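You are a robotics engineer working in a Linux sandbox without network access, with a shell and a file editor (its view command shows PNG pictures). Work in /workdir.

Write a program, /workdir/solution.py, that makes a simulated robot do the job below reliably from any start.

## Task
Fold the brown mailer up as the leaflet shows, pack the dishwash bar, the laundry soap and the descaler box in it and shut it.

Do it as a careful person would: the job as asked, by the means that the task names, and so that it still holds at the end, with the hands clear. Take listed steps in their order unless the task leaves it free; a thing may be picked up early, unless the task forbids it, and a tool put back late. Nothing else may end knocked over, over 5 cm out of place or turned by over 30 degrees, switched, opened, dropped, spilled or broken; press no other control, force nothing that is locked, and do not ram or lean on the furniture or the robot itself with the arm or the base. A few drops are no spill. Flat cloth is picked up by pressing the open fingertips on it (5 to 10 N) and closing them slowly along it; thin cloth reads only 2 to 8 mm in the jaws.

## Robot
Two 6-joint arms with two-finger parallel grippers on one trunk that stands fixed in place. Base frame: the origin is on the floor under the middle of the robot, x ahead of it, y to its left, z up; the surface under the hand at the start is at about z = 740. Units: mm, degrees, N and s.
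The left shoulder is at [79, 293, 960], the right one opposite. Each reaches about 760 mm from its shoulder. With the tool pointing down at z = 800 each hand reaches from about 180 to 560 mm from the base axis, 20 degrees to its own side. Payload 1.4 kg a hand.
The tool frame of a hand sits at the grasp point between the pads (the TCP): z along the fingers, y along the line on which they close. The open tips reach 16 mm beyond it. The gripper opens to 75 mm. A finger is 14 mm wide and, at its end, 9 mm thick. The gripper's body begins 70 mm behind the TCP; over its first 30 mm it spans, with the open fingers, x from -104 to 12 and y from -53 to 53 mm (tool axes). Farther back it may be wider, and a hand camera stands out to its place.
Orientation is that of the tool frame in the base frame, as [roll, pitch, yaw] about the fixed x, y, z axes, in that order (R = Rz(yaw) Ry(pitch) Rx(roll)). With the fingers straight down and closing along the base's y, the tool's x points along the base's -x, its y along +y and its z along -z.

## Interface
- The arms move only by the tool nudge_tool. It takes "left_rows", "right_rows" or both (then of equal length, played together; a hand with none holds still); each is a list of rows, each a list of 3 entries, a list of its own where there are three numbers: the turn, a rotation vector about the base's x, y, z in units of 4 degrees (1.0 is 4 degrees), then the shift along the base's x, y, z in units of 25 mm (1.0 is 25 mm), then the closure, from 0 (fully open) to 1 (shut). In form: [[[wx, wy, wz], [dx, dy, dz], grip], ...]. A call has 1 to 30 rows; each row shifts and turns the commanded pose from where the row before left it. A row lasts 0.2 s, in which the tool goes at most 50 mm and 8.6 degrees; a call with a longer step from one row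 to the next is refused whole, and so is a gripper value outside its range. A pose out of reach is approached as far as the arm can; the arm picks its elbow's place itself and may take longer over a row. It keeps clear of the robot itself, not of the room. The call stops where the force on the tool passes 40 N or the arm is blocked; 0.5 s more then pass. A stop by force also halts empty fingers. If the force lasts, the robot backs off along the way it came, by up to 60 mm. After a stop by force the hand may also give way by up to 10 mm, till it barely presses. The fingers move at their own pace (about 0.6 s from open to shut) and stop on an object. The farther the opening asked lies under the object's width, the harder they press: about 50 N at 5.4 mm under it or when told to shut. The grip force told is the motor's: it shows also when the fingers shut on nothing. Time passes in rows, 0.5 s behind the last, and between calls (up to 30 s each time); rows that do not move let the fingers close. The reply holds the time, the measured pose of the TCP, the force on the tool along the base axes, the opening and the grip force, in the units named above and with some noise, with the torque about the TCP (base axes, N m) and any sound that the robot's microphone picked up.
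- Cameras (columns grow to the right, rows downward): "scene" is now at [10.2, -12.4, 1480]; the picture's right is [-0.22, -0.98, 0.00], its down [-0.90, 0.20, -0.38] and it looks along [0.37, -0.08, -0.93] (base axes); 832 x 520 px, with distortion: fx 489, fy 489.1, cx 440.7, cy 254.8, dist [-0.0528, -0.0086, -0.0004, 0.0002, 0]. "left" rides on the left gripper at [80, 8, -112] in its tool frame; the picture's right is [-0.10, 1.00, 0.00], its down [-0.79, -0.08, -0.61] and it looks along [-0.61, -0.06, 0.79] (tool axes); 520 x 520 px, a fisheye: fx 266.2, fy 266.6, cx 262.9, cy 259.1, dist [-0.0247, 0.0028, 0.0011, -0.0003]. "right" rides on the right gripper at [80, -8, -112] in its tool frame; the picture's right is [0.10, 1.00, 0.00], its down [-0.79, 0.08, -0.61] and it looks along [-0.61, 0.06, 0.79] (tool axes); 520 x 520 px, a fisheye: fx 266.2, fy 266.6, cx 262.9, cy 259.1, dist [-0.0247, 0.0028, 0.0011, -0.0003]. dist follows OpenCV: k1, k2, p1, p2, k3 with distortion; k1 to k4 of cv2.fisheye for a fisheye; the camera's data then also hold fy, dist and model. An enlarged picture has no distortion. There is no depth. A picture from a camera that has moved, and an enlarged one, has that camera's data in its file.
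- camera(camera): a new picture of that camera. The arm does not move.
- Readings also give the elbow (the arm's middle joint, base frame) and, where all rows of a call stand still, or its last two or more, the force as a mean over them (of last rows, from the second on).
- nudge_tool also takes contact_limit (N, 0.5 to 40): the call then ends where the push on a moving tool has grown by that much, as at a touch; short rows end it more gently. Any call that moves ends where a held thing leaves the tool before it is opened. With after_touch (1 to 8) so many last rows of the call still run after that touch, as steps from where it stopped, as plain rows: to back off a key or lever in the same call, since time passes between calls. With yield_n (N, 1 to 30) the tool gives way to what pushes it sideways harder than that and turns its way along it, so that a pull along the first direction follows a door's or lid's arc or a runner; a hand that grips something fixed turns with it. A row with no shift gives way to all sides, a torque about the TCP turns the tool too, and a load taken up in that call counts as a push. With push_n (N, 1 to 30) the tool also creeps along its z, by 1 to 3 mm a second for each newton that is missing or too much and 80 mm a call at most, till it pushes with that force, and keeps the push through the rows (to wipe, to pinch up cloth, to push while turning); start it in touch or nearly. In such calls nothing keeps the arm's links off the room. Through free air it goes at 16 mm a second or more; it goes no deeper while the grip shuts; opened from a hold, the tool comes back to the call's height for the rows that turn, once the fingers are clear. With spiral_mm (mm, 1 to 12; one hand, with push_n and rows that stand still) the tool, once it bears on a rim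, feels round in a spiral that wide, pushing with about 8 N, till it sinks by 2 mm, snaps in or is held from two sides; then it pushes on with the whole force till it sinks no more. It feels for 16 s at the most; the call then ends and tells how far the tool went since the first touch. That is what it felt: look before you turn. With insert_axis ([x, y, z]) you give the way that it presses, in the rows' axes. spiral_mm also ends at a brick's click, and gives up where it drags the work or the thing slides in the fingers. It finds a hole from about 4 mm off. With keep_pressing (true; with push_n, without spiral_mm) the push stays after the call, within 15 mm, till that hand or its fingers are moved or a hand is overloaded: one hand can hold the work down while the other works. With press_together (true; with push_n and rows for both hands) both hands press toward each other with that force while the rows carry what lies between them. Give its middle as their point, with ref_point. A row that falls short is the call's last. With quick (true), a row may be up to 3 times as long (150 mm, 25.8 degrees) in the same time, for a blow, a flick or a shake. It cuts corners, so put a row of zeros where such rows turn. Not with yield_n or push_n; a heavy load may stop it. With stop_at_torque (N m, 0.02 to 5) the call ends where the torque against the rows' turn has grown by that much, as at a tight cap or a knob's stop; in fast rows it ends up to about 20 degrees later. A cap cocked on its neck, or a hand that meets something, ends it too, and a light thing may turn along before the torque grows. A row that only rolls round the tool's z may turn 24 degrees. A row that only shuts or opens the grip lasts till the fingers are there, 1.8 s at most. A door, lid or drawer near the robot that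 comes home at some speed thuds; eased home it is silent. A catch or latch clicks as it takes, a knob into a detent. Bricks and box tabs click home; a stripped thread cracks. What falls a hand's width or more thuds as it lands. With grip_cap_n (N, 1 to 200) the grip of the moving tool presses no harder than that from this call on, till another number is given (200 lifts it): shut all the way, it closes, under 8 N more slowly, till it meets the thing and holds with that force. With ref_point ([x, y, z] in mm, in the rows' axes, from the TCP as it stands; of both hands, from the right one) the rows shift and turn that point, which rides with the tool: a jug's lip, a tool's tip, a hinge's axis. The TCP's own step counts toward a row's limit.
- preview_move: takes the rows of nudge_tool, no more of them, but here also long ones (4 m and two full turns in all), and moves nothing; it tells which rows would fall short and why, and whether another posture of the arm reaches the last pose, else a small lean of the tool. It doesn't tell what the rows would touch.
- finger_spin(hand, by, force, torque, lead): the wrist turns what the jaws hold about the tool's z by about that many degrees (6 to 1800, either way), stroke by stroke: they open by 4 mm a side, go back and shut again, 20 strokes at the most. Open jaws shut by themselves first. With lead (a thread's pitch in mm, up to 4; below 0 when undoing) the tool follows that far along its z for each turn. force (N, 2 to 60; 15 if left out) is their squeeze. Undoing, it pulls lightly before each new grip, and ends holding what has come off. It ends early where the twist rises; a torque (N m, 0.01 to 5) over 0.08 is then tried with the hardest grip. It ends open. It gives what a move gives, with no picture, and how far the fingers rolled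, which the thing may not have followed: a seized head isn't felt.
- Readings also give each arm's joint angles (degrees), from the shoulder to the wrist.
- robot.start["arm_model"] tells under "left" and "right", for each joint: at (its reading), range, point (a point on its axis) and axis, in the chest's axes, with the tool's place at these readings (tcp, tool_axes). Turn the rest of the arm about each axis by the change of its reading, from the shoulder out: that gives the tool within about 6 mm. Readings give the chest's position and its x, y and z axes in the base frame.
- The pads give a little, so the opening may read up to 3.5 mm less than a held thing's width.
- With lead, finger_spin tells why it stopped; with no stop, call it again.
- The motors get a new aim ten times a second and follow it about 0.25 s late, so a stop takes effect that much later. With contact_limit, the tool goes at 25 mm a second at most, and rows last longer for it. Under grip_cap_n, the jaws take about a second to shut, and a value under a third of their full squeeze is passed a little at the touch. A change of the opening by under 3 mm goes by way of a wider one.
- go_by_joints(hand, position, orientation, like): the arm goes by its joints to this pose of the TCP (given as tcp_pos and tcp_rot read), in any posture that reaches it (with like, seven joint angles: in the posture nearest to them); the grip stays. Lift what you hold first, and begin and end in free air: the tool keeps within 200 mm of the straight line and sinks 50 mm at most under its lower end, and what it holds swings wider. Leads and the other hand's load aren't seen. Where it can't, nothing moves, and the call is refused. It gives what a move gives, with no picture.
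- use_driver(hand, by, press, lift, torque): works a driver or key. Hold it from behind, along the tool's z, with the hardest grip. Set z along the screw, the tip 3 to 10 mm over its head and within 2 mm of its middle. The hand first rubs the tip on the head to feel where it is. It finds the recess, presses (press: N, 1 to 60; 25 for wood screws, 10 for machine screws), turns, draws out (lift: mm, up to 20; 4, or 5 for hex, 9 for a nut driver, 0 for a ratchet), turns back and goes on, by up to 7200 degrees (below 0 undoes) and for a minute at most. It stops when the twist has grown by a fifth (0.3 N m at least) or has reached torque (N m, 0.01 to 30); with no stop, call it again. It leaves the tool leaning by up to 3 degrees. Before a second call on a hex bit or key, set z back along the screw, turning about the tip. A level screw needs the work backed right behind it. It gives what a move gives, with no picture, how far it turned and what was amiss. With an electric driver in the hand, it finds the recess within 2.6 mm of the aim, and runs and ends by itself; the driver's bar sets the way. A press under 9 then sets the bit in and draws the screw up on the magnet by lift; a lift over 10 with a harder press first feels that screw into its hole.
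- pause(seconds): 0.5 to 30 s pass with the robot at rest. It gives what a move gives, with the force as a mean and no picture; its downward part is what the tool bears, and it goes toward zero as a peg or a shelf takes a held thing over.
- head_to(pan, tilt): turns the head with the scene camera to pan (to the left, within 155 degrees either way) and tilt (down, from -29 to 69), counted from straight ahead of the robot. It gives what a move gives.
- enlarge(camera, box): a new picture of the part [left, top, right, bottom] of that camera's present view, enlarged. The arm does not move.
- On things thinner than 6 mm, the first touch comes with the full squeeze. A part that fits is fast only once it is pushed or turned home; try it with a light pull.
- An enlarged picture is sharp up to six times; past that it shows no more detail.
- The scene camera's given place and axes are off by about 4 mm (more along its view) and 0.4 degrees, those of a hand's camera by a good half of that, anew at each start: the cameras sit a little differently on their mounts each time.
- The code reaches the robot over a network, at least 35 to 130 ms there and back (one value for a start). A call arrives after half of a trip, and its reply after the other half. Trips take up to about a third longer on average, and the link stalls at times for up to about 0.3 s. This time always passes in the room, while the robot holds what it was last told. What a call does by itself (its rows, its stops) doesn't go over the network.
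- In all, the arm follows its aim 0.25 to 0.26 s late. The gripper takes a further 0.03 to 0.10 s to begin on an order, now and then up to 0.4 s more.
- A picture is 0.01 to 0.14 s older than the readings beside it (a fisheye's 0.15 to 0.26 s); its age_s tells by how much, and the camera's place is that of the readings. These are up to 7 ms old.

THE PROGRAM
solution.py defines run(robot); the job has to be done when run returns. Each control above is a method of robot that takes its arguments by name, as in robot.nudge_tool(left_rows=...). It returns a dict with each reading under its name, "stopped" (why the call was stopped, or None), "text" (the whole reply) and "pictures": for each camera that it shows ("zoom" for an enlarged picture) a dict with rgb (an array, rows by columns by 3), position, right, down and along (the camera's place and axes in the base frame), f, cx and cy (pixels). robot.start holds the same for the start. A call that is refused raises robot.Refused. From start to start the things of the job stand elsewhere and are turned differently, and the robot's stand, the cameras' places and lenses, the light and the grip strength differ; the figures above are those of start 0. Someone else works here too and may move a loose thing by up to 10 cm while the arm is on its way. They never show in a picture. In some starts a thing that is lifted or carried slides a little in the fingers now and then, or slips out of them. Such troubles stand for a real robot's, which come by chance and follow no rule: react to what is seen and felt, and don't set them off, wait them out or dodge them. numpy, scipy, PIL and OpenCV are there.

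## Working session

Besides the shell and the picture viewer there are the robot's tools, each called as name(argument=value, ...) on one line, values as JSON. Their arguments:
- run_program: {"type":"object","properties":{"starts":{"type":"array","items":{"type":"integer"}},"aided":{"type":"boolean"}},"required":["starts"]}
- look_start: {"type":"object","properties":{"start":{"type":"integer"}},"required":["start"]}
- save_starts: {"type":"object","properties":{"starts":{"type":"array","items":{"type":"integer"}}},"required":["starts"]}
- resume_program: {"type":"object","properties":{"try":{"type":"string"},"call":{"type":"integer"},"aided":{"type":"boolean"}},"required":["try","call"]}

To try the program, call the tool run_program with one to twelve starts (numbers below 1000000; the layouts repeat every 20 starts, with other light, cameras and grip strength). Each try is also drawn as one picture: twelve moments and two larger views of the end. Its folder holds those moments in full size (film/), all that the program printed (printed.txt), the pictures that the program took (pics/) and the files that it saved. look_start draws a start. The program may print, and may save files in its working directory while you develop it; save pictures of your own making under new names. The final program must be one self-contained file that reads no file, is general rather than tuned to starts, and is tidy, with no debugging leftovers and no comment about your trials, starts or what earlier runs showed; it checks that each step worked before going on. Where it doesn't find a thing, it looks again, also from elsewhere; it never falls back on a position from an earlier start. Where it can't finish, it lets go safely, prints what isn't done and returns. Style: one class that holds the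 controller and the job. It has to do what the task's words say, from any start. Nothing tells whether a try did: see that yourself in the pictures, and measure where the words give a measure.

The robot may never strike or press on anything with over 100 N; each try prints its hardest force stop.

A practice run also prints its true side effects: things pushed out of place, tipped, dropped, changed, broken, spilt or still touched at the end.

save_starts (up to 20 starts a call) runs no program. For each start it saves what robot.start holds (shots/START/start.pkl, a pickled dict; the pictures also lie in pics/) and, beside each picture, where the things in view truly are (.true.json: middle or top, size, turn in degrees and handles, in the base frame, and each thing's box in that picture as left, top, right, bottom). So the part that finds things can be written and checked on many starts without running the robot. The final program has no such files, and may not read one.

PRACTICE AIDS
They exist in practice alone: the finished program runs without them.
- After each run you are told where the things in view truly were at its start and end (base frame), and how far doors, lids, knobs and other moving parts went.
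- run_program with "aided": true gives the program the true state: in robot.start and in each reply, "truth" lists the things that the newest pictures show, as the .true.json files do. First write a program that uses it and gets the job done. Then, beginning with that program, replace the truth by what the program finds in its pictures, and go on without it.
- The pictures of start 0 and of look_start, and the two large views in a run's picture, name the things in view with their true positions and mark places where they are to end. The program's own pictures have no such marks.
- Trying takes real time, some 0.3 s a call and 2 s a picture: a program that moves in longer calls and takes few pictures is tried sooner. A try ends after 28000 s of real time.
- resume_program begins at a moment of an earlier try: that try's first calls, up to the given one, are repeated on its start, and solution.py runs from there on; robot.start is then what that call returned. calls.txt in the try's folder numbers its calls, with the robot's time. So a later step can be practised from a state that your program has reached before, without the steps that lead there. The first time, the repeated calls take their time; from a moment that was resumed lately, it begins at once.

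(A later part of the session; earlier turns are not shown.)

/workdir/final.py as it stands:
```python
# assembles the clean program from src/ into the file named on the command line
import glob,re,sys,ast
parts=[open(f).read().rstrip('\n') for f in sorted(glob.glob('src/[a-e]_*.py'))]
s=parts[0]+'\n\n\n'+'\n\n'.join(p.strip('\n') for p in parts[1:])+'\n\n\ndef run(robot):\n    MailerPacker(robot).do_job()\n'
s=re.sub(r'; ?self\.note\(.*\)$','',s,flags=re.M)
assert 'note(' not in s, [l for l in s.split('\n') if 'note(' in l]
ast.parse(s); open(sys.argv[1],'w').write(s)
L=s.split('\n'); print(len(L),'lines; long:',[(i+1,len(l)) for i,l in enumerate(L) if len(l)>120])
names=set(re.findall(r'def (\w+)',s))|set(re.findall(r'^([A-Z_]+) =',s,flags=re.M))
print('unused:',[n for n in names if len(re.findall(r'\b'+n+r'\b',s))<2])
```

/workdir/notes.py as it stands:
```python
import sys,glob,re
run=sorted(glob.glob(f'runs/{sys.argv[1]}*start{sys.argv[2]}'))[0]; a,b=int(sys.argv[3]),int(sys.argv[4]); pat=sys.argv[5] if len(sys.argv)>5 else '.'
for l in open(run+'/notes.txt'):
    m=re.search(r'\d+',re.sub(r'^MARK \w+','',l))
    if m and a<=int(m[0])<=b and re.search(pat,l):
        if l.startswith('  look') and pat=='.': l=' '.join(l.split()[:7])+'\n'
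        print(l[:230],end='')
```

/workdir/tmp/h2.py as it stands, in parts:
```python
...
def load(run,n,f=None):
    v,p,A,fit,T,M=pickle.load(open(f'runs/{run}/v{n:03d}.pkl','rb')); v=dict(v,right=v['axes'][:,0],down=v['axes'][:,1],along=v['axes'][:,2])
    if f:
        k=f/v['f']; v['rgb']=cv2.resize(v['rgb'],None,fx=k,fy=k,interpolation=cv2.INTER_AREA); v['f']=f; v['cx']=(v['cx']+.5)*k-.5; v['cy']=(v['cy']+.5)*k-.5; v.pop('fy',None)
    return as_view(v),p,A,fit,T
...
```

run_program(starts=[5009,10019,8015,9016,209,204], aided=true)

```text
start 5009: the program ran to its end; ended at 872 s after 563 calls; force stops 0; side effects: none; picture: runs/138_start5009/film.png
truly, at the start (base frame, mm): brown mailer middle [383.0, -268.0, 741.0], turned -71.0 degrees; dishwash bar middle [559.0, 227.0, 752.0], turned 176.0 degrees; brown mailer inside top [387.0, -267.0, 743.0], turned -71.0 degrees; laundry soap middle [558.0, 142.0, 752.0], turned 180.0 degrees; descaler box middle [558.0, 57.0, 752.0], turned -177.0 degrees; bath cleaner card middle [296.0, 524.0, 778.0], turned -90.0 degrees; shelf divider middle [360.0, 347.0, 775.0], turned 0.0 degrees; shelf divider middle [410.0, 347.0, 775.0], turned 0.0 degrees; brown mailer left outer wall middle [337.0, -136.0, 741.0], turned to 0.0 degrees (shut 90.0, open 0.0); brown mailer left front ear middle [247.0, -173.0, 741.0], turned to -0.0 degrees (shut 90.0, open 0.0); brown mailer left wall top middle [326.0, -103.0, 741.0], turned to 0.0 degrees (shut 90.0, open 0.0); brown mailer left inner wall middle [314.0, -71.0, 741.0], turned to 0.0 degrees (shut 90.0, open 0.0); floor wash card middle [296.0, 636.0, 778.0], turned -90.0 degrees; shelf divider middle [460.0, 347.0, 775.0], turned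 0.0 degrees; brown mailer front wall middle [291.0, -300.0, 741.0], turned to 0.0 degrees (shut 90.0, open 0.0); brown mailer left back ear middle [430.0, -109.0, 741.0], turned to 0.0 degrees (shut 90.0, open 0.0)
truly, at the end (base frame, mm): brown mailer middle [352.0, -93.0, 741.0], turned -111.0 degrees; dishwash bar middle [330.0, -149.0, 751.0], turned 160.0 degrees; brown mailer inside top [356.0, -94.0, 743.0], turned -111.0 degrees; laundry soap middle [350.0, -102.0, 751.0], turned 164.0 degrees; descaler box middle [373.0, -38.0, 751.0], turned 158.0 degrees; bath cleaner card middle [296.0, 524.0, 778.0], turned -90.0 degrees; floor wash card middle [296.0, 636.0, 778.0], turned -90.0 degrees; shelf divider middle [360.0, 347.0, 775.0], turned 0.0 degrees; shelf divider middle [410.0, 347.0, 775.0], turned 0.0 degrees; shelf divider middle [460.0, 347.0, 775.0], turned 0.0 degrees; card holder middle [295.0, 692.0, 750.0], turned -90.0 degrees; brown mailer right wall top middle [314.0, -191.0, 804.0], turned to 92.4 degrees (shut 90.0, open 0.0); divider holder middle [460.0, 347.0, 750.0], turned -90.0 degrees; toilet gel card middle [296.0, 748.0, 778.0], turned -90.0 degrees; shelf divider middle [510.0, 347.0, 775.0], turned 0.0 degrees; brown mailer right outer wall middle [313.0, -194.0, 773.0], turned to 89.6 degrees (shut 90.0, open 0.0)
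truly, parts that move: brown mailer left outer wall turns from 90 (shut) to 0 (open) degrees: 0 at the start, 0 to 90.4 on the way, 89.6 at the end; brown mailer left front ear turns from 90 (shut) to 0 (open) degrees: -0 at the start, -28.9 to 150.2 on the way, 89.6 at the end; brown mailer left wall top turns from 90 (shut) to 0 (open) degrees: 0 at the start, 0 to 99.6 on the way, 92.5 at the end; brown mailer left inner wall turns from 90 (shut) to 0 (open) degrees: 0 at the start, 0 to 110.5 on the way, 86.9 at the end; brown mailer front wall turns from 90 (shut) to 0 (open) degrees: 0 at the start, 0 to 147.3 on the way, 86.7 at the end; brown mailer left back ear turns from 90 (shut) to 0 (open) degrees: 0 at the start, -38.9 to 158.1 on the way, 89.6 at the end; brown mailer right front ear turns from 90 (shut) to 0 (open) degrees: -0 at the start, -28.9 to 151.8 on the way, 89.6 at the end; brown mailer right outer wall turns from 90 (shut) to 0 (open) degrees: 0 at the start, 0 to 90.5 on the way, 89.6 at the end
[ready 25] [wr 65 96/96] [wl 107 94/94] [z 136 76/76 -77/-77] [start 168 26/26] [front 189 87/87] [lfe 213 89/89] [lbe 237 93/94] [rfe 261 90/90] [rbe 285 95/94 67/67 80/80] [stood 307 42/42 87/87] (stop 321 slid) (stop 323 slid) (stop 324 slid) ( 331 heard: click, click) [right 349 83/93 97/86] [second 370 41/42] (stop 383 slid) (stop 385 slid) (stop 387 slid) ( 400 heard: click, click) [left 413 83/93 97/87] [packed 480] [lid 499 -5/-6] [tuck 526 67/68] [shut 563 92/94 87/88]

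start 10019: the program ran to its end; ended at 899 s after 597 calls; force stops 1, the hardest at 40 N; side effects: none; picture: runs/138_start10019/film.png
truly, at the start (base frame, mm): brown mailer middle [432.0, -200.0, 741.0], turned -97.0 degrees; dishwash bar middle [481.0, 129.0, 752.0], turned -93.0 degrees; brown mailer inside top [436.0, -201.0, 743.0], turned -97.0 degrees; laundry soap middle [566.0, 129.0, 752.0], turned -90.0 degrees; descaler box middle [651.0, 130.0, 752.0], turned -86.0 degrees; bath cleaner card middle [346.0, 474.0, 778.0], turned -90.0 degrees; floor wash card middle [346.0, 586.0, 778.0], turned -90.0 degrees; brown mailer front wall middle [335.0, -188.0, 741.0], turned to 0.0 degrees (shut 90.0, open 0.0); brown mailer left front ear middle [353.0, -54.0, 741.0], turned to -0.0 degrees (shut 90.0, open 0.0); shelf divider middle [410.0, 297.0, 775.0], turned 0.0 degrees; brown mailer right front ear middle [320.0, -322.0, 741.0], turned to -0.0 degrees (shut 90.0, open 0.0); shelf divider middle [460.0, 297.0, 775.0], turned 0.0 degrees; card holder middle [345.0, 642.0, 750.0], turned -90.0 degrees; brown mailer left outer wall middle [450.0, -61.0, 741.0], turned to 0.0 degrees (shut 90.0, open 0.0); toilet gel card middle [346.0, 698.0, 778.0], turned -90.0 degrees; brown mailer left wall top middle [454.0, -27.0, 741.0], turned to 0.0 degrees (shut 90.0, open 0.0)
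truly, at the end (base frame, mm): brown mailer middle [335.0, -97.0, 741.0], turned -111.0 degrees; dishwash bar middle [311.0, -155.0, 751.0], turned -21.0 degrees; brown mailer inside top [339.0, -99.0, 743.0], turned -111.0 degrees; laundry soap middle [329.0, -106.0, 751.0], turned -19.0 degrees; descaler box middle [353.0, -41.0, 751.0], turned -20.0 degrees; bath cleaner card middle [346.0, 474.0, 778.0], turned -90.0 degrees; floor wash card middle [346.0, 586.0, 778.0], turned -90.0 degrees; card holder middle [345.0, 642.0, 750.0], turned -90.0 degrees; shelf divider middle [410.0, 297.0, 775.0], turned 0.0 degrees; toilet gel card middle [346.0, 698.0, 778.0], turned -90.0 degrees; shelf divider middle [460.0, 297.0, 775.0], turned 0.0 degrees; brown mailer right wall top middle [298.0, -196.0, 805.0], turned to 89.2 degrees (shut 90.0, open 0.0); brown mailer right outer wall middle [296.0, -199.0, 773.0], turned to 89.6 degrees (shut 90.0, open 0.0); shelf divider middle [510.0, 297.0, 775.0], turned 0.0 degrees; brown mailer right inner wall middle [299.0, -192.0, 774.0], turned to 90.1 degrees (shut 90.0, open 0.0); brown mailer right lid wing middle [304.0, -188.0, 779.0], turned to 93.4 degrees (shut 90.0, open 0.0)
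truly, parts that move: brown mailer front wall turns from 90 (shut) to 0 (open) degrees: 0 at the start, -4.4 to 146.8 on the way, 89.5 at the end; brown mailer left front ear turns from 90 (shut) to 0 (open) degrees: -0 at the start, -27.9 to 166.2 on the way, 89.6 at the end; brown mailer right front ear turns from 90 (shut) to 0 (open) degrees: -0 at the start, -27.9 to 157 on the way, 89.6 at the end; brown mailer left outer wall turns from 90 (shut) to 0 (open) degrees: 0 at the start, -0.1 to 90.4 on the way, 89.6 at the end; brown mailer left wall top turns from 90 (shut) to 0 (open) degrees: 0 at the start, 0 to 99.5 on the way, 92.2 at the end; brown mailer right inner wall turns from 90 (shut) to 0 (open) degrees: 0 at the start, -0.1 to 112.1 on the way, 90.1 at the end; brown mailer right wall top turns from 90 (shut) to 0 (open) degrees: 0 at the start, -0.1 to 99.2 on the way, 89.2 at the end; brown mailer right outer wall turns from 90 (shut) to 0 (open) degrees: 0 at the start, 0 to 90.4 on the way, 89.6 at the end
[ready 25] [wr 76 95/94] [wl 103 94/93] [z 131 71/71 -67/-67] [start 195 27/26] (stop 205 row 9 (right hand): the force on the to) [front 216 86/86] [lfe 240 98/99] [lbe 264 90/89] [rfe 288 93/93] [rbe 312 90/89 47/49 78/78] [stood 334 44/44 87/86] (stop 349 slid) ( 357 heard: click, click) [right 374 83/93 97/87] [second 395 42/43] (stop 410 slid) ( 423 heard: click, click) [left 436 83/93 97/87] [packed 511] [lid 530 -5/-8] [tuck 557 66/67] [shut 597 88/95 87/87]

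start 8015: the program ran to its end; ended at 801 s after 531 calls; force stops 0; side effects: none; picture: runs/138_start8015/film.png
truly, at the start (base frame, mm): brown mailer middle [320.0, -86.0, 741.0], turned -60.0 degrees; dishwash bar middle [274.0, 273.0, 752.0], turned -105.0 degrees; brown mailer inside top [323.0, -84.0, 743.0], turned -60.0 degrees; laundry soap middle [357.0, 256.0, 752.0], turned -102.0 degrees; descaler box middle [440.0, 239.0, 752.0], turned -98.0 degrees; brown mailer front wall middle [235.0, -134.0, 741.0], turned to 0.0 degrees (shut 90.0, open 0.0); brown mailer left outer wall middle [251.0, 36.0, 741.0], turned to 0.0 degrees (shut 90.0, open 0.0); brown mailer left front ear middle [169.0, -16.0, 741.0], turned to -0.0 degrees (shut 90.0, open 0.0); brown mailer left wall top middle [234.0, 67.0, 741.0], turned to 0.0 degrees (shut 90.0, open 0.0); brown mailer back wall middle [405.0, -37.0, 741.0], turned to -0.0 degrees (shut 90.0, open 0.0); picking tray middle [357.0, 256.0, 745.0], turned -102.0 degrees; brown mailer left inner wall middle [217.0, 96.0, 741.0], turned to 0.0 degrees (shut 90.0, open 0.0); brown mailer left back ear middle [337.0, 79.0, 741.0], turned to 0.0 degrees (shut 90.0, open 0.0); brown mailer right outer wall middle [389.0, -207.0, 741.0], turned to 0.0 degrees (shut 90.0, open 0.0); brown mailer right front ear middle [302.0, -251.0, 741.0], turned to -0.0 degrees (shut 90.0, open 0.0); brown mailer left lid wing middle [431.0, 116.0, 741.0], turned to 0.0 degrees (shut 90.0, open 0.0)
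truly, at the end (base frame, mm): brown mailer middle [334.0, -90.0, 741.0], turned -108.0 degrees; dishwash bar middle [315.0, -146.0, 751.0], turned 162.0 degrees; brown mailer inside top [338.0, -92.0, 743.0], turned -108.0 degrees; laundry soap middle [332.0, -98.0, 751.0], turned 162.0 degrees; descaler box middle [354.0, -33.0, 751.0], turned 162.0 degrees; shelf divider middle [310.0, 447.0, 775.0], turned 0.0 degrees; shelf divider middle [360.0, 447.0, 775.0], turned 0.0 degrees; bath cleaner card middle [246.0, 624.0, 778.0], turned -90.0 degrees; shelf divider middle [410.0, 447.0, 775.0], turned 0.0 degrees; divider holder middle [410.0, 447.0, 750.0], turned -90.0 degrees; shelf divider middle [460.0, 447.0, 775.0], turned 0.0 degrees; shelf divider middle [510.0, 447.0, 775.0], turned 0.0 degrees; brown mailer right wall top middle [301.0, -190.0, 804.0], turned to 90.6 degrees (shut 90.0, open 0.0); picking tray middle [357.0, 256.0, 745.0], turned -102.0 degrees; brown mailer right outer wall middle [300.0, -193.0, 773.0], turned to 89.5 degrees (shut 90.0, open 0.0); brown mailer right inner wall middle [302.0, -187.0, 773.0], turned to 88.7 degrees (shut 90.0, open 0.0)
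truly, parts that move: brown mailer front wall turns from 90 (shut) to 0 (open) degrees: 0 at the start, 0 to 148.2 on the way, 87 at the end; brown mailer left outer wall turns from 90 (shut) to 0 (open) degrees: 0 at the start, 0 to 90.5 on the way, 89.5 at the end; brown mailer left front ear turns from 90 (shut) to 0 (open) degrees: -0 at the start, -32.7 to 153.9 on the way, 89.6 at the end; brown mailer left wall top turns from 90 (shut) to 0 (open) degrees: 0 at the start, 0 to 99.2 on the way, 92 at the end; brown mailer back wall turns from 90 (shut) to 0 (open) degrees: -0 at the start, -0.1 to 144.3 on the way, 86.2 at the end; brown mailer left inner wall turns from 90 (shut) to 0 (open) degrees: 0 at the start, 0 to 111.7 on the way, 87.3 at the end; brown mailer left back ear turns from 90 (shut) to 0 (open) degrees: 0 at the start, -18.2 to 161.4 on the way, 89.5 at the end; brown mailer right outer wall turns from 90 (shut) to 0 (open) degrees: 0 at the start, 0 to 90.5 on the way, 89.5 at the end
[ready 25] [wr 52 95/94] [wl 79 94/94] [z 107 72/72 -70/-70] [start 139 26/26] [front 160 87/87] [lfe 184 90/91] [lbe 208 95/96] [rfe 232 93/93] [rbe 256 93/93 63/63 78/78] [stood 278 43/44 87/87] (stop 293 slid) ( 301 heard: click, click) [right 318 83/93 97/87] [second 339 41/43] (stop 354 slid) ( 367 heard: click, click) [left 380 83/92 97/87] [packed 449] [lid 468 -2/-4] [tuck 495 67/69] [shut 531 92/96 87/86]

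start 9016: the program ran to its end; ended at 852 s after 569 calls; force stops 3, the hardest at 40 N; side effects: none; picture: runs/138_start9016/film.png
truly, at the start (base frame, mm): brown mailer middle [271.0, -28.0, 741.0], turned -122.0 degrees; dishwash bar middle [453.0, 269.0, 752.0], turned 83.0 degrees; brown mailer inside top [274.0, -30.0, 743.0], turned -122.0 degrees; laundry soap middle [368.0, 275.0, 752.0], turned 86.0 degrees; descaler box middle [283.0, 280.0, 752.0], turned 90.0 degrees; brown mailer front wall middle [188.0, 24.0, 741.0], turned to 0.0 degrees (shut 90.0, open 0.0); brown mailer back wall middle [354.0, -81.0, 741.0], turned to -0.0 degrees (shut 90.0, open 0.0); brown mailer left outer wall middle [345.0, 90.0, 741.0], turned to 0.0 degrees (shut 90.0, open 0.0); brown mailer right outer wall middle [196.0, -147.0, 741.0], turned to 0.0 degrees (shut 90.0, open 0.0); brown mailer left front ear middle [260.0, 137.0, 741.0], turned to -0.0 degrees (shut 90.0, open 0.0); brown mailer left back ear middle [424.0, 34.0, 741.0], turned to 0.0 degrees (shut 90.0, open 0.0); brown mailer left wall top middle [364.0, 120.0, 741.0], turned to 0.0 degrees (shut 90.0, open 0.0); brown mailer right back ear middle [281.0, -194.0, 741.0], turned to 0.0 degrees (shut 90.0, open 0.0); brown mailer right wall top middle [177.0, -176.0, 741.0], turned to 0.0 degrees (shut 90.0, open 0.0); picking tray middle [368.0, 275.0, 745.0], turned 86.0 degrees; brown mailer lid middle [435.0, -132.0, 741.0], turned to 0.0 degrees (shut 90.0, open 0.0)
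truly, at the end (base frame, mm): brown mailer middle [339.0, -96.0, 741.0], turned -112.0 degrees; dishwash bar middle [316.0, -150.0, 751.0], turned -21.0 degrees; brown mailer inside top [343.0, -98.0, 743.0], turned -112.0 degrees; laundry soap middle [336.0, -105.0, 751.0], turned -22.0 degrees; descaler box middle [359.0, -38.0, 751.0], turned -22.0 degrees; shelf divider middle [260.0, 447.0, 775.0], turned 0.0 degrees; shelf divider middle [310.0, 447.0, 775.0], turned 0.0 degrees; shelf divider middle [360.0, 447.0, 775.0], turned 0.0 degrees; shelf divider middle [410.0, 447.0, 775.0], turned 0.0 degrees; divider holder middle [360.0, 447.0, 750.0], turned -90.0 degrees; shelf divider middle [460.0, 447.0, 775.0], turned 0.0 degrees; picking tray middle [368.0, 275.0, 745.0], turned 86.0 degrees; brown mailer right wall top middle [299.0, -194.0, 804.0], turned to 92.3 degrees (shut 90.0, open 0.0); brown mailer right outer wall middle [298.0, -197.0, 773.0], turned to 89.6 degrees (shut 90.0, open 0.0); brown mailer right inner wall middle [301.0, -190.0, 773.0], turned to 87.0 degrees (shut 90.0, open 0.0); brown mailer right lid wing middle [306.0, -186.0, 779.0], turned to 94.0 degrees (shut 90.0, open 0.0)
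truly, parts that move: brown mailer front wall turns from 90 (shut) to 0 (open) degrees: 0 at the start, 0 to 146.6 on the way, 87.1 at the end; brown mailer back wall turns from 90 (shut) to 0 (open) degrees: -0 at the start, -0.1 to 145.5 on the way, 87.9 at the end; brown mailer left outer wall turns from 90 (shut) to 0 (open) degrees: 0 at the start, -0.4 to 90.5 on the way, 89.5 at the end; brown mailer right outer wall turns from 90 (shut) to 0 (open) degrees: 0 at the start, 0 to 90.5 on the way, 89.6 at the end; brown mailer left front ear turns from 90 (shut) to 0 (open) degrees: -0 at the start, -27.9 to 152.7 on the way, 89.6 at the end; brown mailer left back ear turns from 90 (shut) to 0 (open) degrees: 0 at the start, -21.1 to 158.4 on the way, 89.6 at the end; brown mailer left wall top turns from 90 (shut) to 0 (open) degrees: 0 at the start, 0 to 99.6 on the way, 91.3 at the end; brown mailer right back ear turns from 90 (shut) to 0 (open) degrees: 0 at the start, -21.1 to 158.3 on the way, 89.6 at the end
[ready 25] (stop 46 row 3 (right hand): the force on the to) [wr 90 96/95] [wl 117 94/94] [z 146 73/73 -70/-70] [start 178 24/24] (stop 188 row 11 (right hand): the force on the t) (stop 189 row 12 (right hand): the force on the t) [front 200 86/86] [lfe 224 90/91] [lbe 248 94/94] [rfe 272 94/94] [rbe 296 95/94 67/68 78/78] [stood 318 44/44 87/87] (stop 333 slid) ( 341 heard: click, click) [right 358 83/93 97/87] [second 379 41/43] (stop 393 slid) (stop 395 slid) ( 408 heard: click, click) [left 421 83/92 97/88] [packed 487] [lid 506 -5/-6] [tuck 533 67/68] [shut 569 91/94 87/88]

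start 209: the program ran to its end; ended at 860 s after 570 calls; force stops 0; side effects: none; picture: runs/138_start209/film.png
truly, at the start (base frame, mm): brown mailer middle [383.0, -268.0, 741.0], turned -71.0 degrees; dishwash bar middle [559.0, 227.0, 752.0], turned 176.0 degrees; brown mailer inside top [387.0, -267.0, 743.0], turned -71.0 degrees; laundry soap middle [558.0, 142.0, 752.0], turned 180.0 degrees; descaler box middle [558.0, 57.0, 752.0], turned -177.0 degrees; bath cleaner card middle [296.0, 524.0, 778.0], turned -90.0 degrees; shelf divider middle [360.0, 347.0, 775.0], turned 0.0 degrees; shelf divider middle [410.0, 347.0, 775.0], turned 0.0 degrees; floor wash card middle [296.0, 636.0, 778.0], turned -90.0 degrees; shelf divider middle [460.0, 347.0, 775.0], turned 0.0 degrees; brown mailer left front ear middle [247.0, -173.0, 741.0], turned to -0.0 degrees (shut 90.0, open 0.0); divider holder middle [460.0, 347.0, 750.0], turned -90.0 degrees; shelf divider middle [510.0, 347.0, 775.0], turned 0.0 degrees; brown mailer left outer wall middle [337.0, -136.0, 741.0], turned to 0.0 degrees (shut 90.0, open 0.0); brown mailer left wall top middle [326.0, -103.0, 741.0], turned to 0.0 degrees (shut 90.0, open 0.0); brown mailer left inner wall middle [314.0, -71.0, 741.0], turned to 0.0 degrees (shut 90.0, open 0.0)
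truly, at the end (base frame, mm): brown mailer middle [352.0, -91.0, 741.0], turned -110.0 degrees; dishwash bar middle [332.0, -146.0, 751.0], turned 161.0 degrees; brown mailer inside top [355.0, -92.0, 743.0], turned -110.0 degrees; laundry soap middle [350.0, -102.0, 751.0], turned 161.0 degrees; descaler box middle [372.0, -35.0, 751.0], turned 161.0 degrees; bath cleaner card middle [296.0, 524.0, 778.0], turned -90.0 degrees; floor wash card middle [296.0, 636.0, 778.0], turned -90.0 degrees; shelf divider middle [360.0, 347.0, 775.0], turned 0.0 degrees; shelf divider middle [410.0, 347.0, 775.0], turned 0.0 degrees; shelf divider middle [460.0, 347.0, 775.0], turned 0.0 degrees; card holder middle [295.0, 692.0, 750.0], turned -90.0 degrees; brown mailer right wall top middle [316.0, -190.0, 804.0], turned to 90.6 degrees (shut 90.0, open 0.0); divider holder middle [460.0, 347.0, 750.0], turned -90.0 degrees; shelf divider middle [510.0, 347.0, 775.0], turned 0.0 degrees; brown mailer right outer wall middle [315.0, -193.0, 773.0], turned to 89.5 degrees (shut 90.0, open 0.0); brown mailer right lid wing middle [323.0, -183.0, 778.0], turned to 90.2 degrees (shut 90.0, open 0.0)
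truly, parts that move: brown mailer left front ear turns from 90 (shut) to 0 (open) degrees: -0 at the start, -27.9 to 162.1 on the way, 89.6 at the end; brown mailer left outer wall turns from 90 (shut) to 0 (open) degrees: 0 at the start, 0 to 90.5 on the way, 89.5 at the end; brown mailer left wall top turns from 90 (shut) to 0 (open) degrees: 0 at the start, 0 to 99.1 on the way, 92.5 at the end; brown mailer left inner wall turns from 90 (shut) to 0 (open) degrees: 0 at the start, 0 to 111.6 on the way, 86.8 at the end; brown mailer right front ear turns from 90 (shut) to 0 (open) degrees: -0 at the start, -27.9 to 149.3 on the way, 89.5 at the end; brown mailer front wall turns from 90 (shut) to 0 (open) degrees: 0 at the start, 0 to 147.1 on the way, 86.3 at the end; brown mailer right outer wall turns from 90 (shut) to 0 (open) degrees: 0 at the start, -0.1 to 90.4 on the way, 89.5 at the end; brown mailer right wall top turns from 90 (shut) to 0 (open) degrees: 0 at the start, -0.1 to 99.3 on the way, 90.6 at the end
[ready 25] [wr 76 96/95] [wl 116 92/93] [z 146 76/76 -82/-82] [start 178 26/26] [front 199 86/86] [lfe 223 95/96] [lbe 247 96/96] [rfe 271 88/88] [rbe 295 93/93 68/68 80/79] [stood 317 46/47 86/86] (stop 332 slid) ( 340 heard: click, click) [right 357 83/93 97/87] [second 378 41/42] (stop 393 slid) (stop 394 slid) ( 407 heard: click, click) [left 420 83/93 97/86] [packed 487] [lid 506 -5/-5] [tuck 533 67/68] [shut 570 92/96 87/86]

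start 204: the program ran to its end; ended at 899 s after 596 calls; force stops 2, the hardest at 40 N; side effects: none; picture: runs/138_start204/film.png
truly, at the start (base frame, mm): brown mailer middle [285.0, -275.0, 741.0], turned -74.0 degrees; dishwash bar middle [292.0, 187.0, 752.0], turned -98.0 degrees; brown mailer inside top [288.0, -273.0, 743.0], turned -74.0 degrees; laundry soap middle [377.0, 180.0, 752.0], turned -95.0 degrees; descaler box middle [462.0, 173.0, 752.0], turned -91.0 degrees; shelf divider middle [260.0, 347.0, 775.0], turned 0.0 degrees; shelf divider middle [310.0, 347.0, 775.0], turned 0.0 degrees; shelf divider middle [360.0, 347.0, 775.0], turned 0.0 degrees; bath cleaner card middle [196.0, 524.0, 778.0], turned -90.0 degrees; shelf divider middle [410.0, 347.0, 775.0], turned 0.0 degrees; divider holder middle [360.0, 347.0, 750.0], turned -90.0 degrees; brown mailer left back ear middle [341.0, -118.0, 741.0], turned to 0.0 degrees (shut 90.0, open 0.0); brown mailer left outer wall middle [246.0, -140.0, 741.0], turned to 0.0 degrees (shut 90.0, open 0.0); brown mailer left wall top middle [237.0, -106.0, 741.0], turned to 0.0 degrees (shut 90.0, open 0.0); brown mailer left inner wall middle [228.0, -73.0, 741.0], turned to 0.0 degrees (shut 90.0, open 0.0); brown mailer back wall middle [379.0, -248.0, 741.0], turned to -0.0 degrees (shut 90.0, open 0.0)
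truly, at the end (base frame, mm): brown mailer middle [354.0, -87.0, 741.0], turned -109.0 degrees; dishwash bar middle [327.0, -148.0, 751.0], turned -19.0 degrees; brown mailer inside top [358.0, -88.0, 743.0], turned -109.0 degrees; laundry soap middle [350.0, -96.0, 751.0], turned -19.0 degrees; descaler box middle [371.0, -26.0, 751.0], turned -21.0 degrees; bath cleaner card middle [196.0, 524.0, 778.0], turned -90.0 degrees; shelf divider middle [260.0, 347.0, 775.0], turned 0.0 degrees; shelf divider middle [310.0, 347.0, 775.0], turned 0.0 degrees; shelf divider middle [360.0, 347.0, 775.0], turned 0.0 degrees; shelf divider middle [410.0, 347.0, 775.0], turned 0.0 degrees; divider holder middle [360.0, 347.0, 750.0], turned -90.0 degrees; shelf divider middle [460.0, 347.0, 775.0], turned 0.0 degrees; card holder middle [195.0, 692.0, 750.0], turned -90.0 degrees; brown mailer right wall top middle [320.0, -186.0, 804.0], turned to 91.1 degrees (shut 90.0, open 0.0); brown mailer right outer wall middle [319.0, -189.0, 773.0], turned to 89.5 degrees (shut 90.0, open 0.0); brown mailer right lid wing middle [328.0, -180.0, 778.0], turned to 90.0 degrees (shut 90.0, open 0.0)
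truly, parts that move: brown mailer left back ear turns from 90 (shut) to 0 (open) degrees: 0 at the start, -29.2 to 153.3 on the way, 89.5 at the end; brown mailer left outer wall turns from 90 (shut) to 0 (open) degrees: 0 at the start, 0 to 90.4 on the way, 89.5 at the end; brown mailer left wall top turns from 90 (shut) to 0 (open) degrees: 0 at the start, 0 to 99.7 on the way, 92.2 at the end; brown mailer left inner wall turns from 90 (shut) to 0 (open) degrees: 0 at the start, 0 to 111.4 on the way, 87.1 at the end; brown mailer back wall turns from 90 (shut) to 0 (open) degrees: -0 at the start, -0 to 148.9 on the way, 85.7 at the end; brown mailer right front ear turns from 90 (shut) to 0 (open) degrees: -0 at the start, -28.2 to 152.3 on the way, 89.6 at the end; brown mailer right wall top turns from 90 (shut) to 0 (open) degrees: 0 at the start, -0.2 to 99 on the way, 91.1 at the end; brown mailer right inner wall turns from 90 (shut) to 0 (open) degrees: 0 at the start, -0.4 to 112.7 on the way, 88.3 at the end
[ready 25] [wr 90 95/94] [wl 117 94/94] [z 147 74/74 -74/-74] [start 179 27/27] (stop 189 row 9 (right hand): the force on the to) (stop 190 row 13 (right hand): the force on the t) [front 202 87/87] [lfe 226 95/97] [lbe 250 91/91] [rfe 274 91/90] [rbe 298 94/93 68/69 83/83] [stood 320 44/45 87/87] (stop 335 slid) ( 343 heard: click, click) [right 360 83/93 97/86] [second 381 41/42] ( 408 heard: click, click) [left 421 83/93 97/87] [packed 511] [lid 530 -3/-5] [tuck 557 68/70] [shut 596 92/96 87/86]
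```

```bash
cd /workdir && python3 final.py solution.py && cp solution.py tmp/final_v4.py && python3 - <<'E'
import pickle,glob,numpy as np,re,collections
np.set_printoptions(precision=0,suppress=True,linewidth=220)
for d in sorted(glob.glob('/workdir/runs/12[4-9]*')+glob.glob('/workdir/runs/13[0-38]*')):
    try: L=pickle.load(open(d+'/log.pkl','rb')); N=open(d+'/notes.txt').read()
    except: continue
    marks=[(int(b),a) for a,b in re.findall(r'MARK (\w+) (\d+)',N)]
    for i,tag,r in L:
        if r.get('stopped') and 'left the tool' not in r['stopped']:
            t=next((a for b,a in marks if i<=b),'end'); m=max([b for b,a in marks if b<i],default=0)
            print(d[14:],t,i-m,re.sub(r'the force on the tool passed its limit|\(the readings are from after the stop\)|; the commanded pose is now the measured one|stopped in','',r['stopped'])[:150])
E
python3 notes.py 138 10019 125 200 | cut -c1-170
```

```text
1845 lines; long: []
unused: ['run', '__init__']
124_start26 front 10  row 16 (right hand):  at 40 N 
124_start31 front 10  row 8 (right hand):  at 40 N 
124_start33 front 10  row 10 (right hand):  at 40 N 
124_start33 front 11  row 10 (right hand):  at 40 N 
124_start38 front 10  row 11 (right hand):  at 40 N 
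128_start50 front 10  row 11 (right hand):  at 40 N 
128_start51 wl 20  row 2 (right hand):  at 40 N 
128_start51 front 10  row 9 (right hand):  at 40 N 
128_start51 front 11  row 9 (right hand):  at 40 N 
128_start54 front 10  row 15 (right hand):  at 40 N 
129_start44 end 10  row 2 (left hand):  at 120 N  (forearm on the other arm)
129_start44 end 11  row 7 (left hand): the arm was blocked (hand on something outside)
129_start44 end 12  row 2 (left hand): the arm was blocked (hand on something outside)
130_start53 front 10  row 9 (right hand):  at 40 N 
130_start53 front 11  row 13 (right hand):  at 40 N 
130_start61 end 19  row 1 (right hand):  at 40 N 
131_start61 second 4  row 2 (right hand):  at 101 N 
131_start61 second 22  row 2 (right hand):  at 40 N 
131_start61 end 16  row 3 (left hand):  at 47 N 
131_start61 end 17  row 5 (left hand):  at 52 N 
131_start61 end 52  row 1 (left hand):  at 47 N 
131_start61 end 53  row 3 (left hand):  at 56 N 
131_start64 front 10  row 15 (right hand):  at 40 N 
132_start61 front 10  row 9 (right hand):  at 40 N 
132_start61 end 43  row 3 (left hand):  at 49 N 
132_start61 end 44  row 5 (left hand):  at 50 N 
132_start61 end 75  row 3 (left hand):  at 46 N 
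132_start61 end 76  row 5 (left hand):  at 51 N 
132_start66 front 10  row 11 (right hand):  at 40 N 
132_start67 front 10  row 10 (right hand):  at 40 N 
132_start67 front 11  row 12 (right hand):  at 40 N 
133_start61 front 10  row 9 (right hand):  at 40 N 
138_start10019 front 10  row 9 (right hand):  at 40 N 
138_start204 front 10  row 9 (right hand):  at 40 N 
138_start204 front 11  row 13 (right hand):  at 40 N 
138_start9016 wr 21  row 3 (right hand):  at 40 N 
138_start9016 front 10  row 11 (right hand):  at 40 N 
138_start9016 front 11  row 12 (right hand):  at 40 N 
125 rest 149 r:101,83,80 lag2,-1,2 F-1,-2,0 w2.1 bw=79 l=-67 rbe=-4 rlw=89 lbe=-4 M=(309,-196,-65,2)
look 128 right 281 0.86 M 317,-191,-63
look 131 scene 430 0.96 M 317,-192,-63
MARK z 131 bw=71 l=-67 rbe=-4 rlw=89 lbe=-4 llw=93 M=(309,-196,-65,0)
look 133 right 274 0.87 M 317,-190,-63
135 grasp r:101,116,75 lag3,1,3 F-1,-2,0 w2.0 l=-68 rlw=90 M=(311,-198,-65,0)
137 carry r:99,117,74 lag1,3,1 F-1,2,1 w2.0 bw=70 l=-66 M=(357,-193,-98,0)
look 140 right 320 0.89 M 363,-189,-97
look 143 right 322 0.92 M 363,-188,-97
145 grasp r:100,119,72 lag2,2,1 F0,-1,0 w2.0 bw=69 rlw=91 M=(356,-197,-98,0)
look 147 left 280 0.93 M 356,-192,-98
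151 press 3.6 l:-62,-89,1 lag5,4,13 F1,0,21 w0.1 
152 floor l:-59,-115,-4 lag7,-23,8 F2,-7,12 w0.1 r:101,-22,209 lag1,23,7 F0,7,-6 w1.9 fw=-4 lfe=17 low=1 row=1 bw=37 l=-50 rlw=82 M=(282,-194,-108,51)
154 floor l:-60,-109,-8 lag7,-17,4 F2,-4,4 w0.1 r:103,41,170 lag3,-4,0 F0,-3,-2 w1.9 lfe=6 bw=38 l=-66 rlw=96 M=(309,-195,-95,48)
look 159 right 321 0.92 M 353,-199,-97
159 floor r:100,130,169 lag0,0,0 F0,1,-1 w30.1 fw=-1 low=0 row=0 bw=63 l=-63 rlw=90 M=(347,-204,-98,0)
look 163 scene 463 0.95 M 354,-199,-97
look 165 right 272 0.87 M 354,-198,-97
167 grasp r:97,127,68 lag-1,2,3 F0,-1,0 w1.5 M=(347,-203,-98,0)
169 carry r:95,125,69 lag0,-3,2 F0,-1,0 w1.5 bw=62 M=(358,-191,-99,0)
look 172 right 315 0.92 M 365,-185,-97
look 175 right 291 0.91 M 365,-186,-98
177 grasp r:98,125,68 lag0,-1,3 F-1,2,2 w1.8 M=(359,-192,-99,0)
look 179 left 269 0.92 M 361,-185,-98
183 press 3.8 l:-63,-86,1 lag3,6,13 F1,1,21 w0.1 fw=0 bw=61
184 floor l:-62,-92,4 lag4,0,16 F-1,-5,24 w0.1 r:99,-21,211 lag1,15,6 F1,8,-9 w2.1 fw=50 lfe=14 low=10 bw=46 l=-66 rlw=79 M=(307,-193,-112,53)
186 floor l:-63,-86,1 lag3,6,13 F1,-1,20 w0.1 r:100,49,171 lag2,-5,1 F1,-3,-3 w1.9 fw=43 lfe=6 low=2 bw=49 l=-76 rlw=92 M=(338,-192,-101,43)
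look 191 right 328 0.93 M 359,-189,-97
191 floor r:97,116,171 lag0,0,0 F0,-2,-1 w30.2 fw=26 low=1 bw=62 l=-65 rlw=90 M=(354,-193,-99,0)
look 195 scene 451 0.92 M 361,-188,-98
MARK start 195 fw=26 lfe=6 low=1 bw=62 l=-65 rbe=-4 rlw=90 lbe=-4 llw=93 M=(354,-193,-99,0)
look 197 right 337 0.94 M 361,-184,-97
```

```bash
cd /workdir && cat > tmp/al.py <<'E'
import sys,re,difflib
def load(r):
    C=[l.split() for l in open(f'runs/{r}/calls.txt') if l[0].isdigit()]
    t=[0]+[float(c[1]) for c in C]; segs=[]; cur=[]
    for k,c in enumerate(C):
        if c[3]=='camera' or c[3]=='enlarge' or c[3]=='pause':
            segs.append((c[3][0],int(c[0]),cur)); cur=[]
        else: cur.append(round(t[k+1]-t[k],1))
    return segs
a,b=load(sys.argv[1]),load(sys.argv[2]); N=open(f'runs/{sys.argv[2]}/notes.txt').read(); marks=[(int(y),x) for x,y in re.findall(r'MARK (\w+) (\d+)',N)]
ka,kb=[[(s[0],len(s[2])) for s in x] for x in(a,b)]
for op,i1,i2,j1,j2 in difflib.SequenceMatcher(None,ka,kb,autojunk=False).get_opcodes():
    if op!='equal':
        n=b[min(j1,len(b)-1)][1]; print(next((x for y,x in marks if n<=y),'end'),op)
        for s in a[i1:i2]: print('   clean',*s)
        for s in b[j1:j2]: print('   dev  ',*s)
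E
python3 tmp/al.py 136_start8015 138_start8015 | cut -c1-200; echo; python3 tmp/al.py 136_start9016 138_start9016 | cut -c1-200
```

```text
z replace
   clean c 105 [1.3, 1.1, 1.0, 0.9, 1.0, 1.0, 0.9, 1.0, 1.0, 0.7, 2.0, 1.3, 6.6, 2.8, 1.2, 1.2]
   dev   c 104 [1.3, 1.1, 1.2, 1.0, 1.0, 0.9, 1.0, 1.0, 0.8, 1.9, 1.5, 6.6, 2.8, 1.2, 1.0]
left replace
   clean c 378 [1.7, 4.1, 0.9, 1.0, 1.3, 1.2, 1.0, 1.1, 1.9, 1.9, 1.4, 0.8, 0.8, 2.1, 0.9, 1.0, 1.2, 1.3, 1.3, 5.6, 2.6, 1.9, 1.2, 0.9, 2.2, 2.1, 0.9, 1.0, 3.4]
   dev   c 376 [1.7, 4.1, 0.9, 1.0, 1.2, 1.0, 1.2, 1.1, 1.9, 1.5, 0.8, 0.8, 1.6, 0.9, 1.0, 1.2, 1.7, 0.7, 1.0, 2.2, 2.3, 1.0, 0.9, 2.2, 2.1, 1.1, 1.0, 3.4]
left delete
   clean e 382 []
   clean c 384 [3.3]
   clean c 386 [4.3]
   clean c 398 [1.3, 1.0, 0.7, 0.8, 0.8, 1.7, 2.1, 0.9, 1.4, 0.9, 1.3]
   clean c 408 [1.4, 0.9, 0.8, 0.7, 0.8, 1.6, 1.1, 1.0, 3.8]
   clean c 418 [1.1, 1.2, 0.9, 1.0, 1.0, 1.2, 1.2, 0.9, 4.0]
   clean c 420 [4.3]
   clean c 433 [0.9, 1.0, 1.0, 1.2, 0.8, 0.7, 1.2, 1.0, 2.8, 1.4, 1.3, 1.4]
packed replace
   clean c 479 [1.1, 1.2, 1.0, 0.8, 0.9, 1.3, 1.1, 0.8, 3.8]
   dev   c 426 [1.1, 0.8, 1.2, 1.0, 0.7, 1.0, 1.3, 1.1, 0.8, 3.8]
   dev   c 428 [4.9]
   dev   c 437 [1.4, 1.0, 0.8, 0.8, 1.7, 1.2, 1.0, 3.8]
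   dev   c 446 [1.2, 1.2, 1.0, 0.9, 1.3, 1.2, 0.8, 3.7]
shut replace
   clean p 555 [1.3, 1.2, 0.9, 1.0, 0.9, 1.0, 3.4, 1.4, 0.9, 1.1, 0.9, 0.8, 1.0, 0.7, 1.0, 0.9, 0.8, 2.0, 2.1, 1.1, 0.8, 0.9, 6.6]
   dev   p 521 [1.5, 1.2, 0.9, 1.1, 1.0, 1.0, 3.4, 1.4, 1.0, 0.9, 1.0, 1.0, 0.9, 0.8, 1.0, 1.0, 1.9, 2.2, 1.0, 0.7, 1.0, 6.6]

z replace
   clean c 142 [1.2, 1.2, 1.2, 1.0, 0.9, 1.0, 1.0, 0.9, 1.0, 2.0, 1.1, 6.6, 3.0, 1.2, 1.2]
   dev   c 143 [1.2, 1.2, 1.0, 1.0, 0.9, 1.0, 1.0, 1.0, 0.9, 1.0, 2.0, 1.0, 6.5, 2.8, 1.3, 1.2]
front replace
   clean p 194 [1.2, 2.3, 2.5, 2.5, 1.4, 2.1, 0.8, 0.8]
   dev   p 194 [1.3, 2.7, 2.9, 1.4, 2.2, 0.7, 0.8]
right replace
   clean c 353 [1.5, 4.0, 0.9, 1.0, 0.7, 1.5, 1.5, 1.1, 1.5, 1.2, 1.7, 0.8, 0.9, 2.2, 2.1, 0.7, 1.0, 2.2, 2.0, 1.0, 0.8, 1.2, 1.0, 1.1, 1.0, 3.4]
   dev   c 354 [1.9, 4.0, 1.0, 1.5, 1.2, 1.1, 1.1, 1.4, 1.9, 1.5, 0.9, 1.8, 0.8, 1.0, 2.2, 2.1, 0.7, 1.0, 2.2, 2.2, 0.9, 0.8, 1.3, 1.0, 0.9, 1.0, 3.4]
left replace
   clean c 415 [1.7, 4.1, 1.1, 1.0, 1.2, 1.5, 1.0, 0.7, 1.3, 1.5, 0.9, 0.7, 1.3, 1.0, 1.0, 1.1, 1.7, 0.8, 1.0, 2.2, 1.9, 0.7, 1.0, 2.2, 2.0, 1.0, 1.0, 3.3]
   dev   c 417 [1.8, 4.1, 0.9, 1.0, 1.0, 1.3, 1.0, 1.2, 1.1, 1.7, 1.5, 1.3, 0.7, 1.3, 1.0, 1.0, 1.2, 1.6, 0.8, 1.0, 2.3, 1.9, 0.7, 1.1, 2.2, 2.1, 1.0, 1.0, 3.7]
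packed replace
   clean c 461 [1.1, 1.2, 0.9, 1.0, 1.2, 1.2, 0.8, 4.0]
   clean c 463 [4.5]
   clean c 475 [1.4, 1.0, 0.9, 0.8, 0.7, 1.3, 1.0, 3.1, 1.4, 1.4, 1.3]
   clean e 476 []
   clean c 478 [1.7]
   dev   c 464 [1.2, 1.3, 1.0, 0.8, 1.1, 1.3, 1.2, 0.7, 4.1]
```

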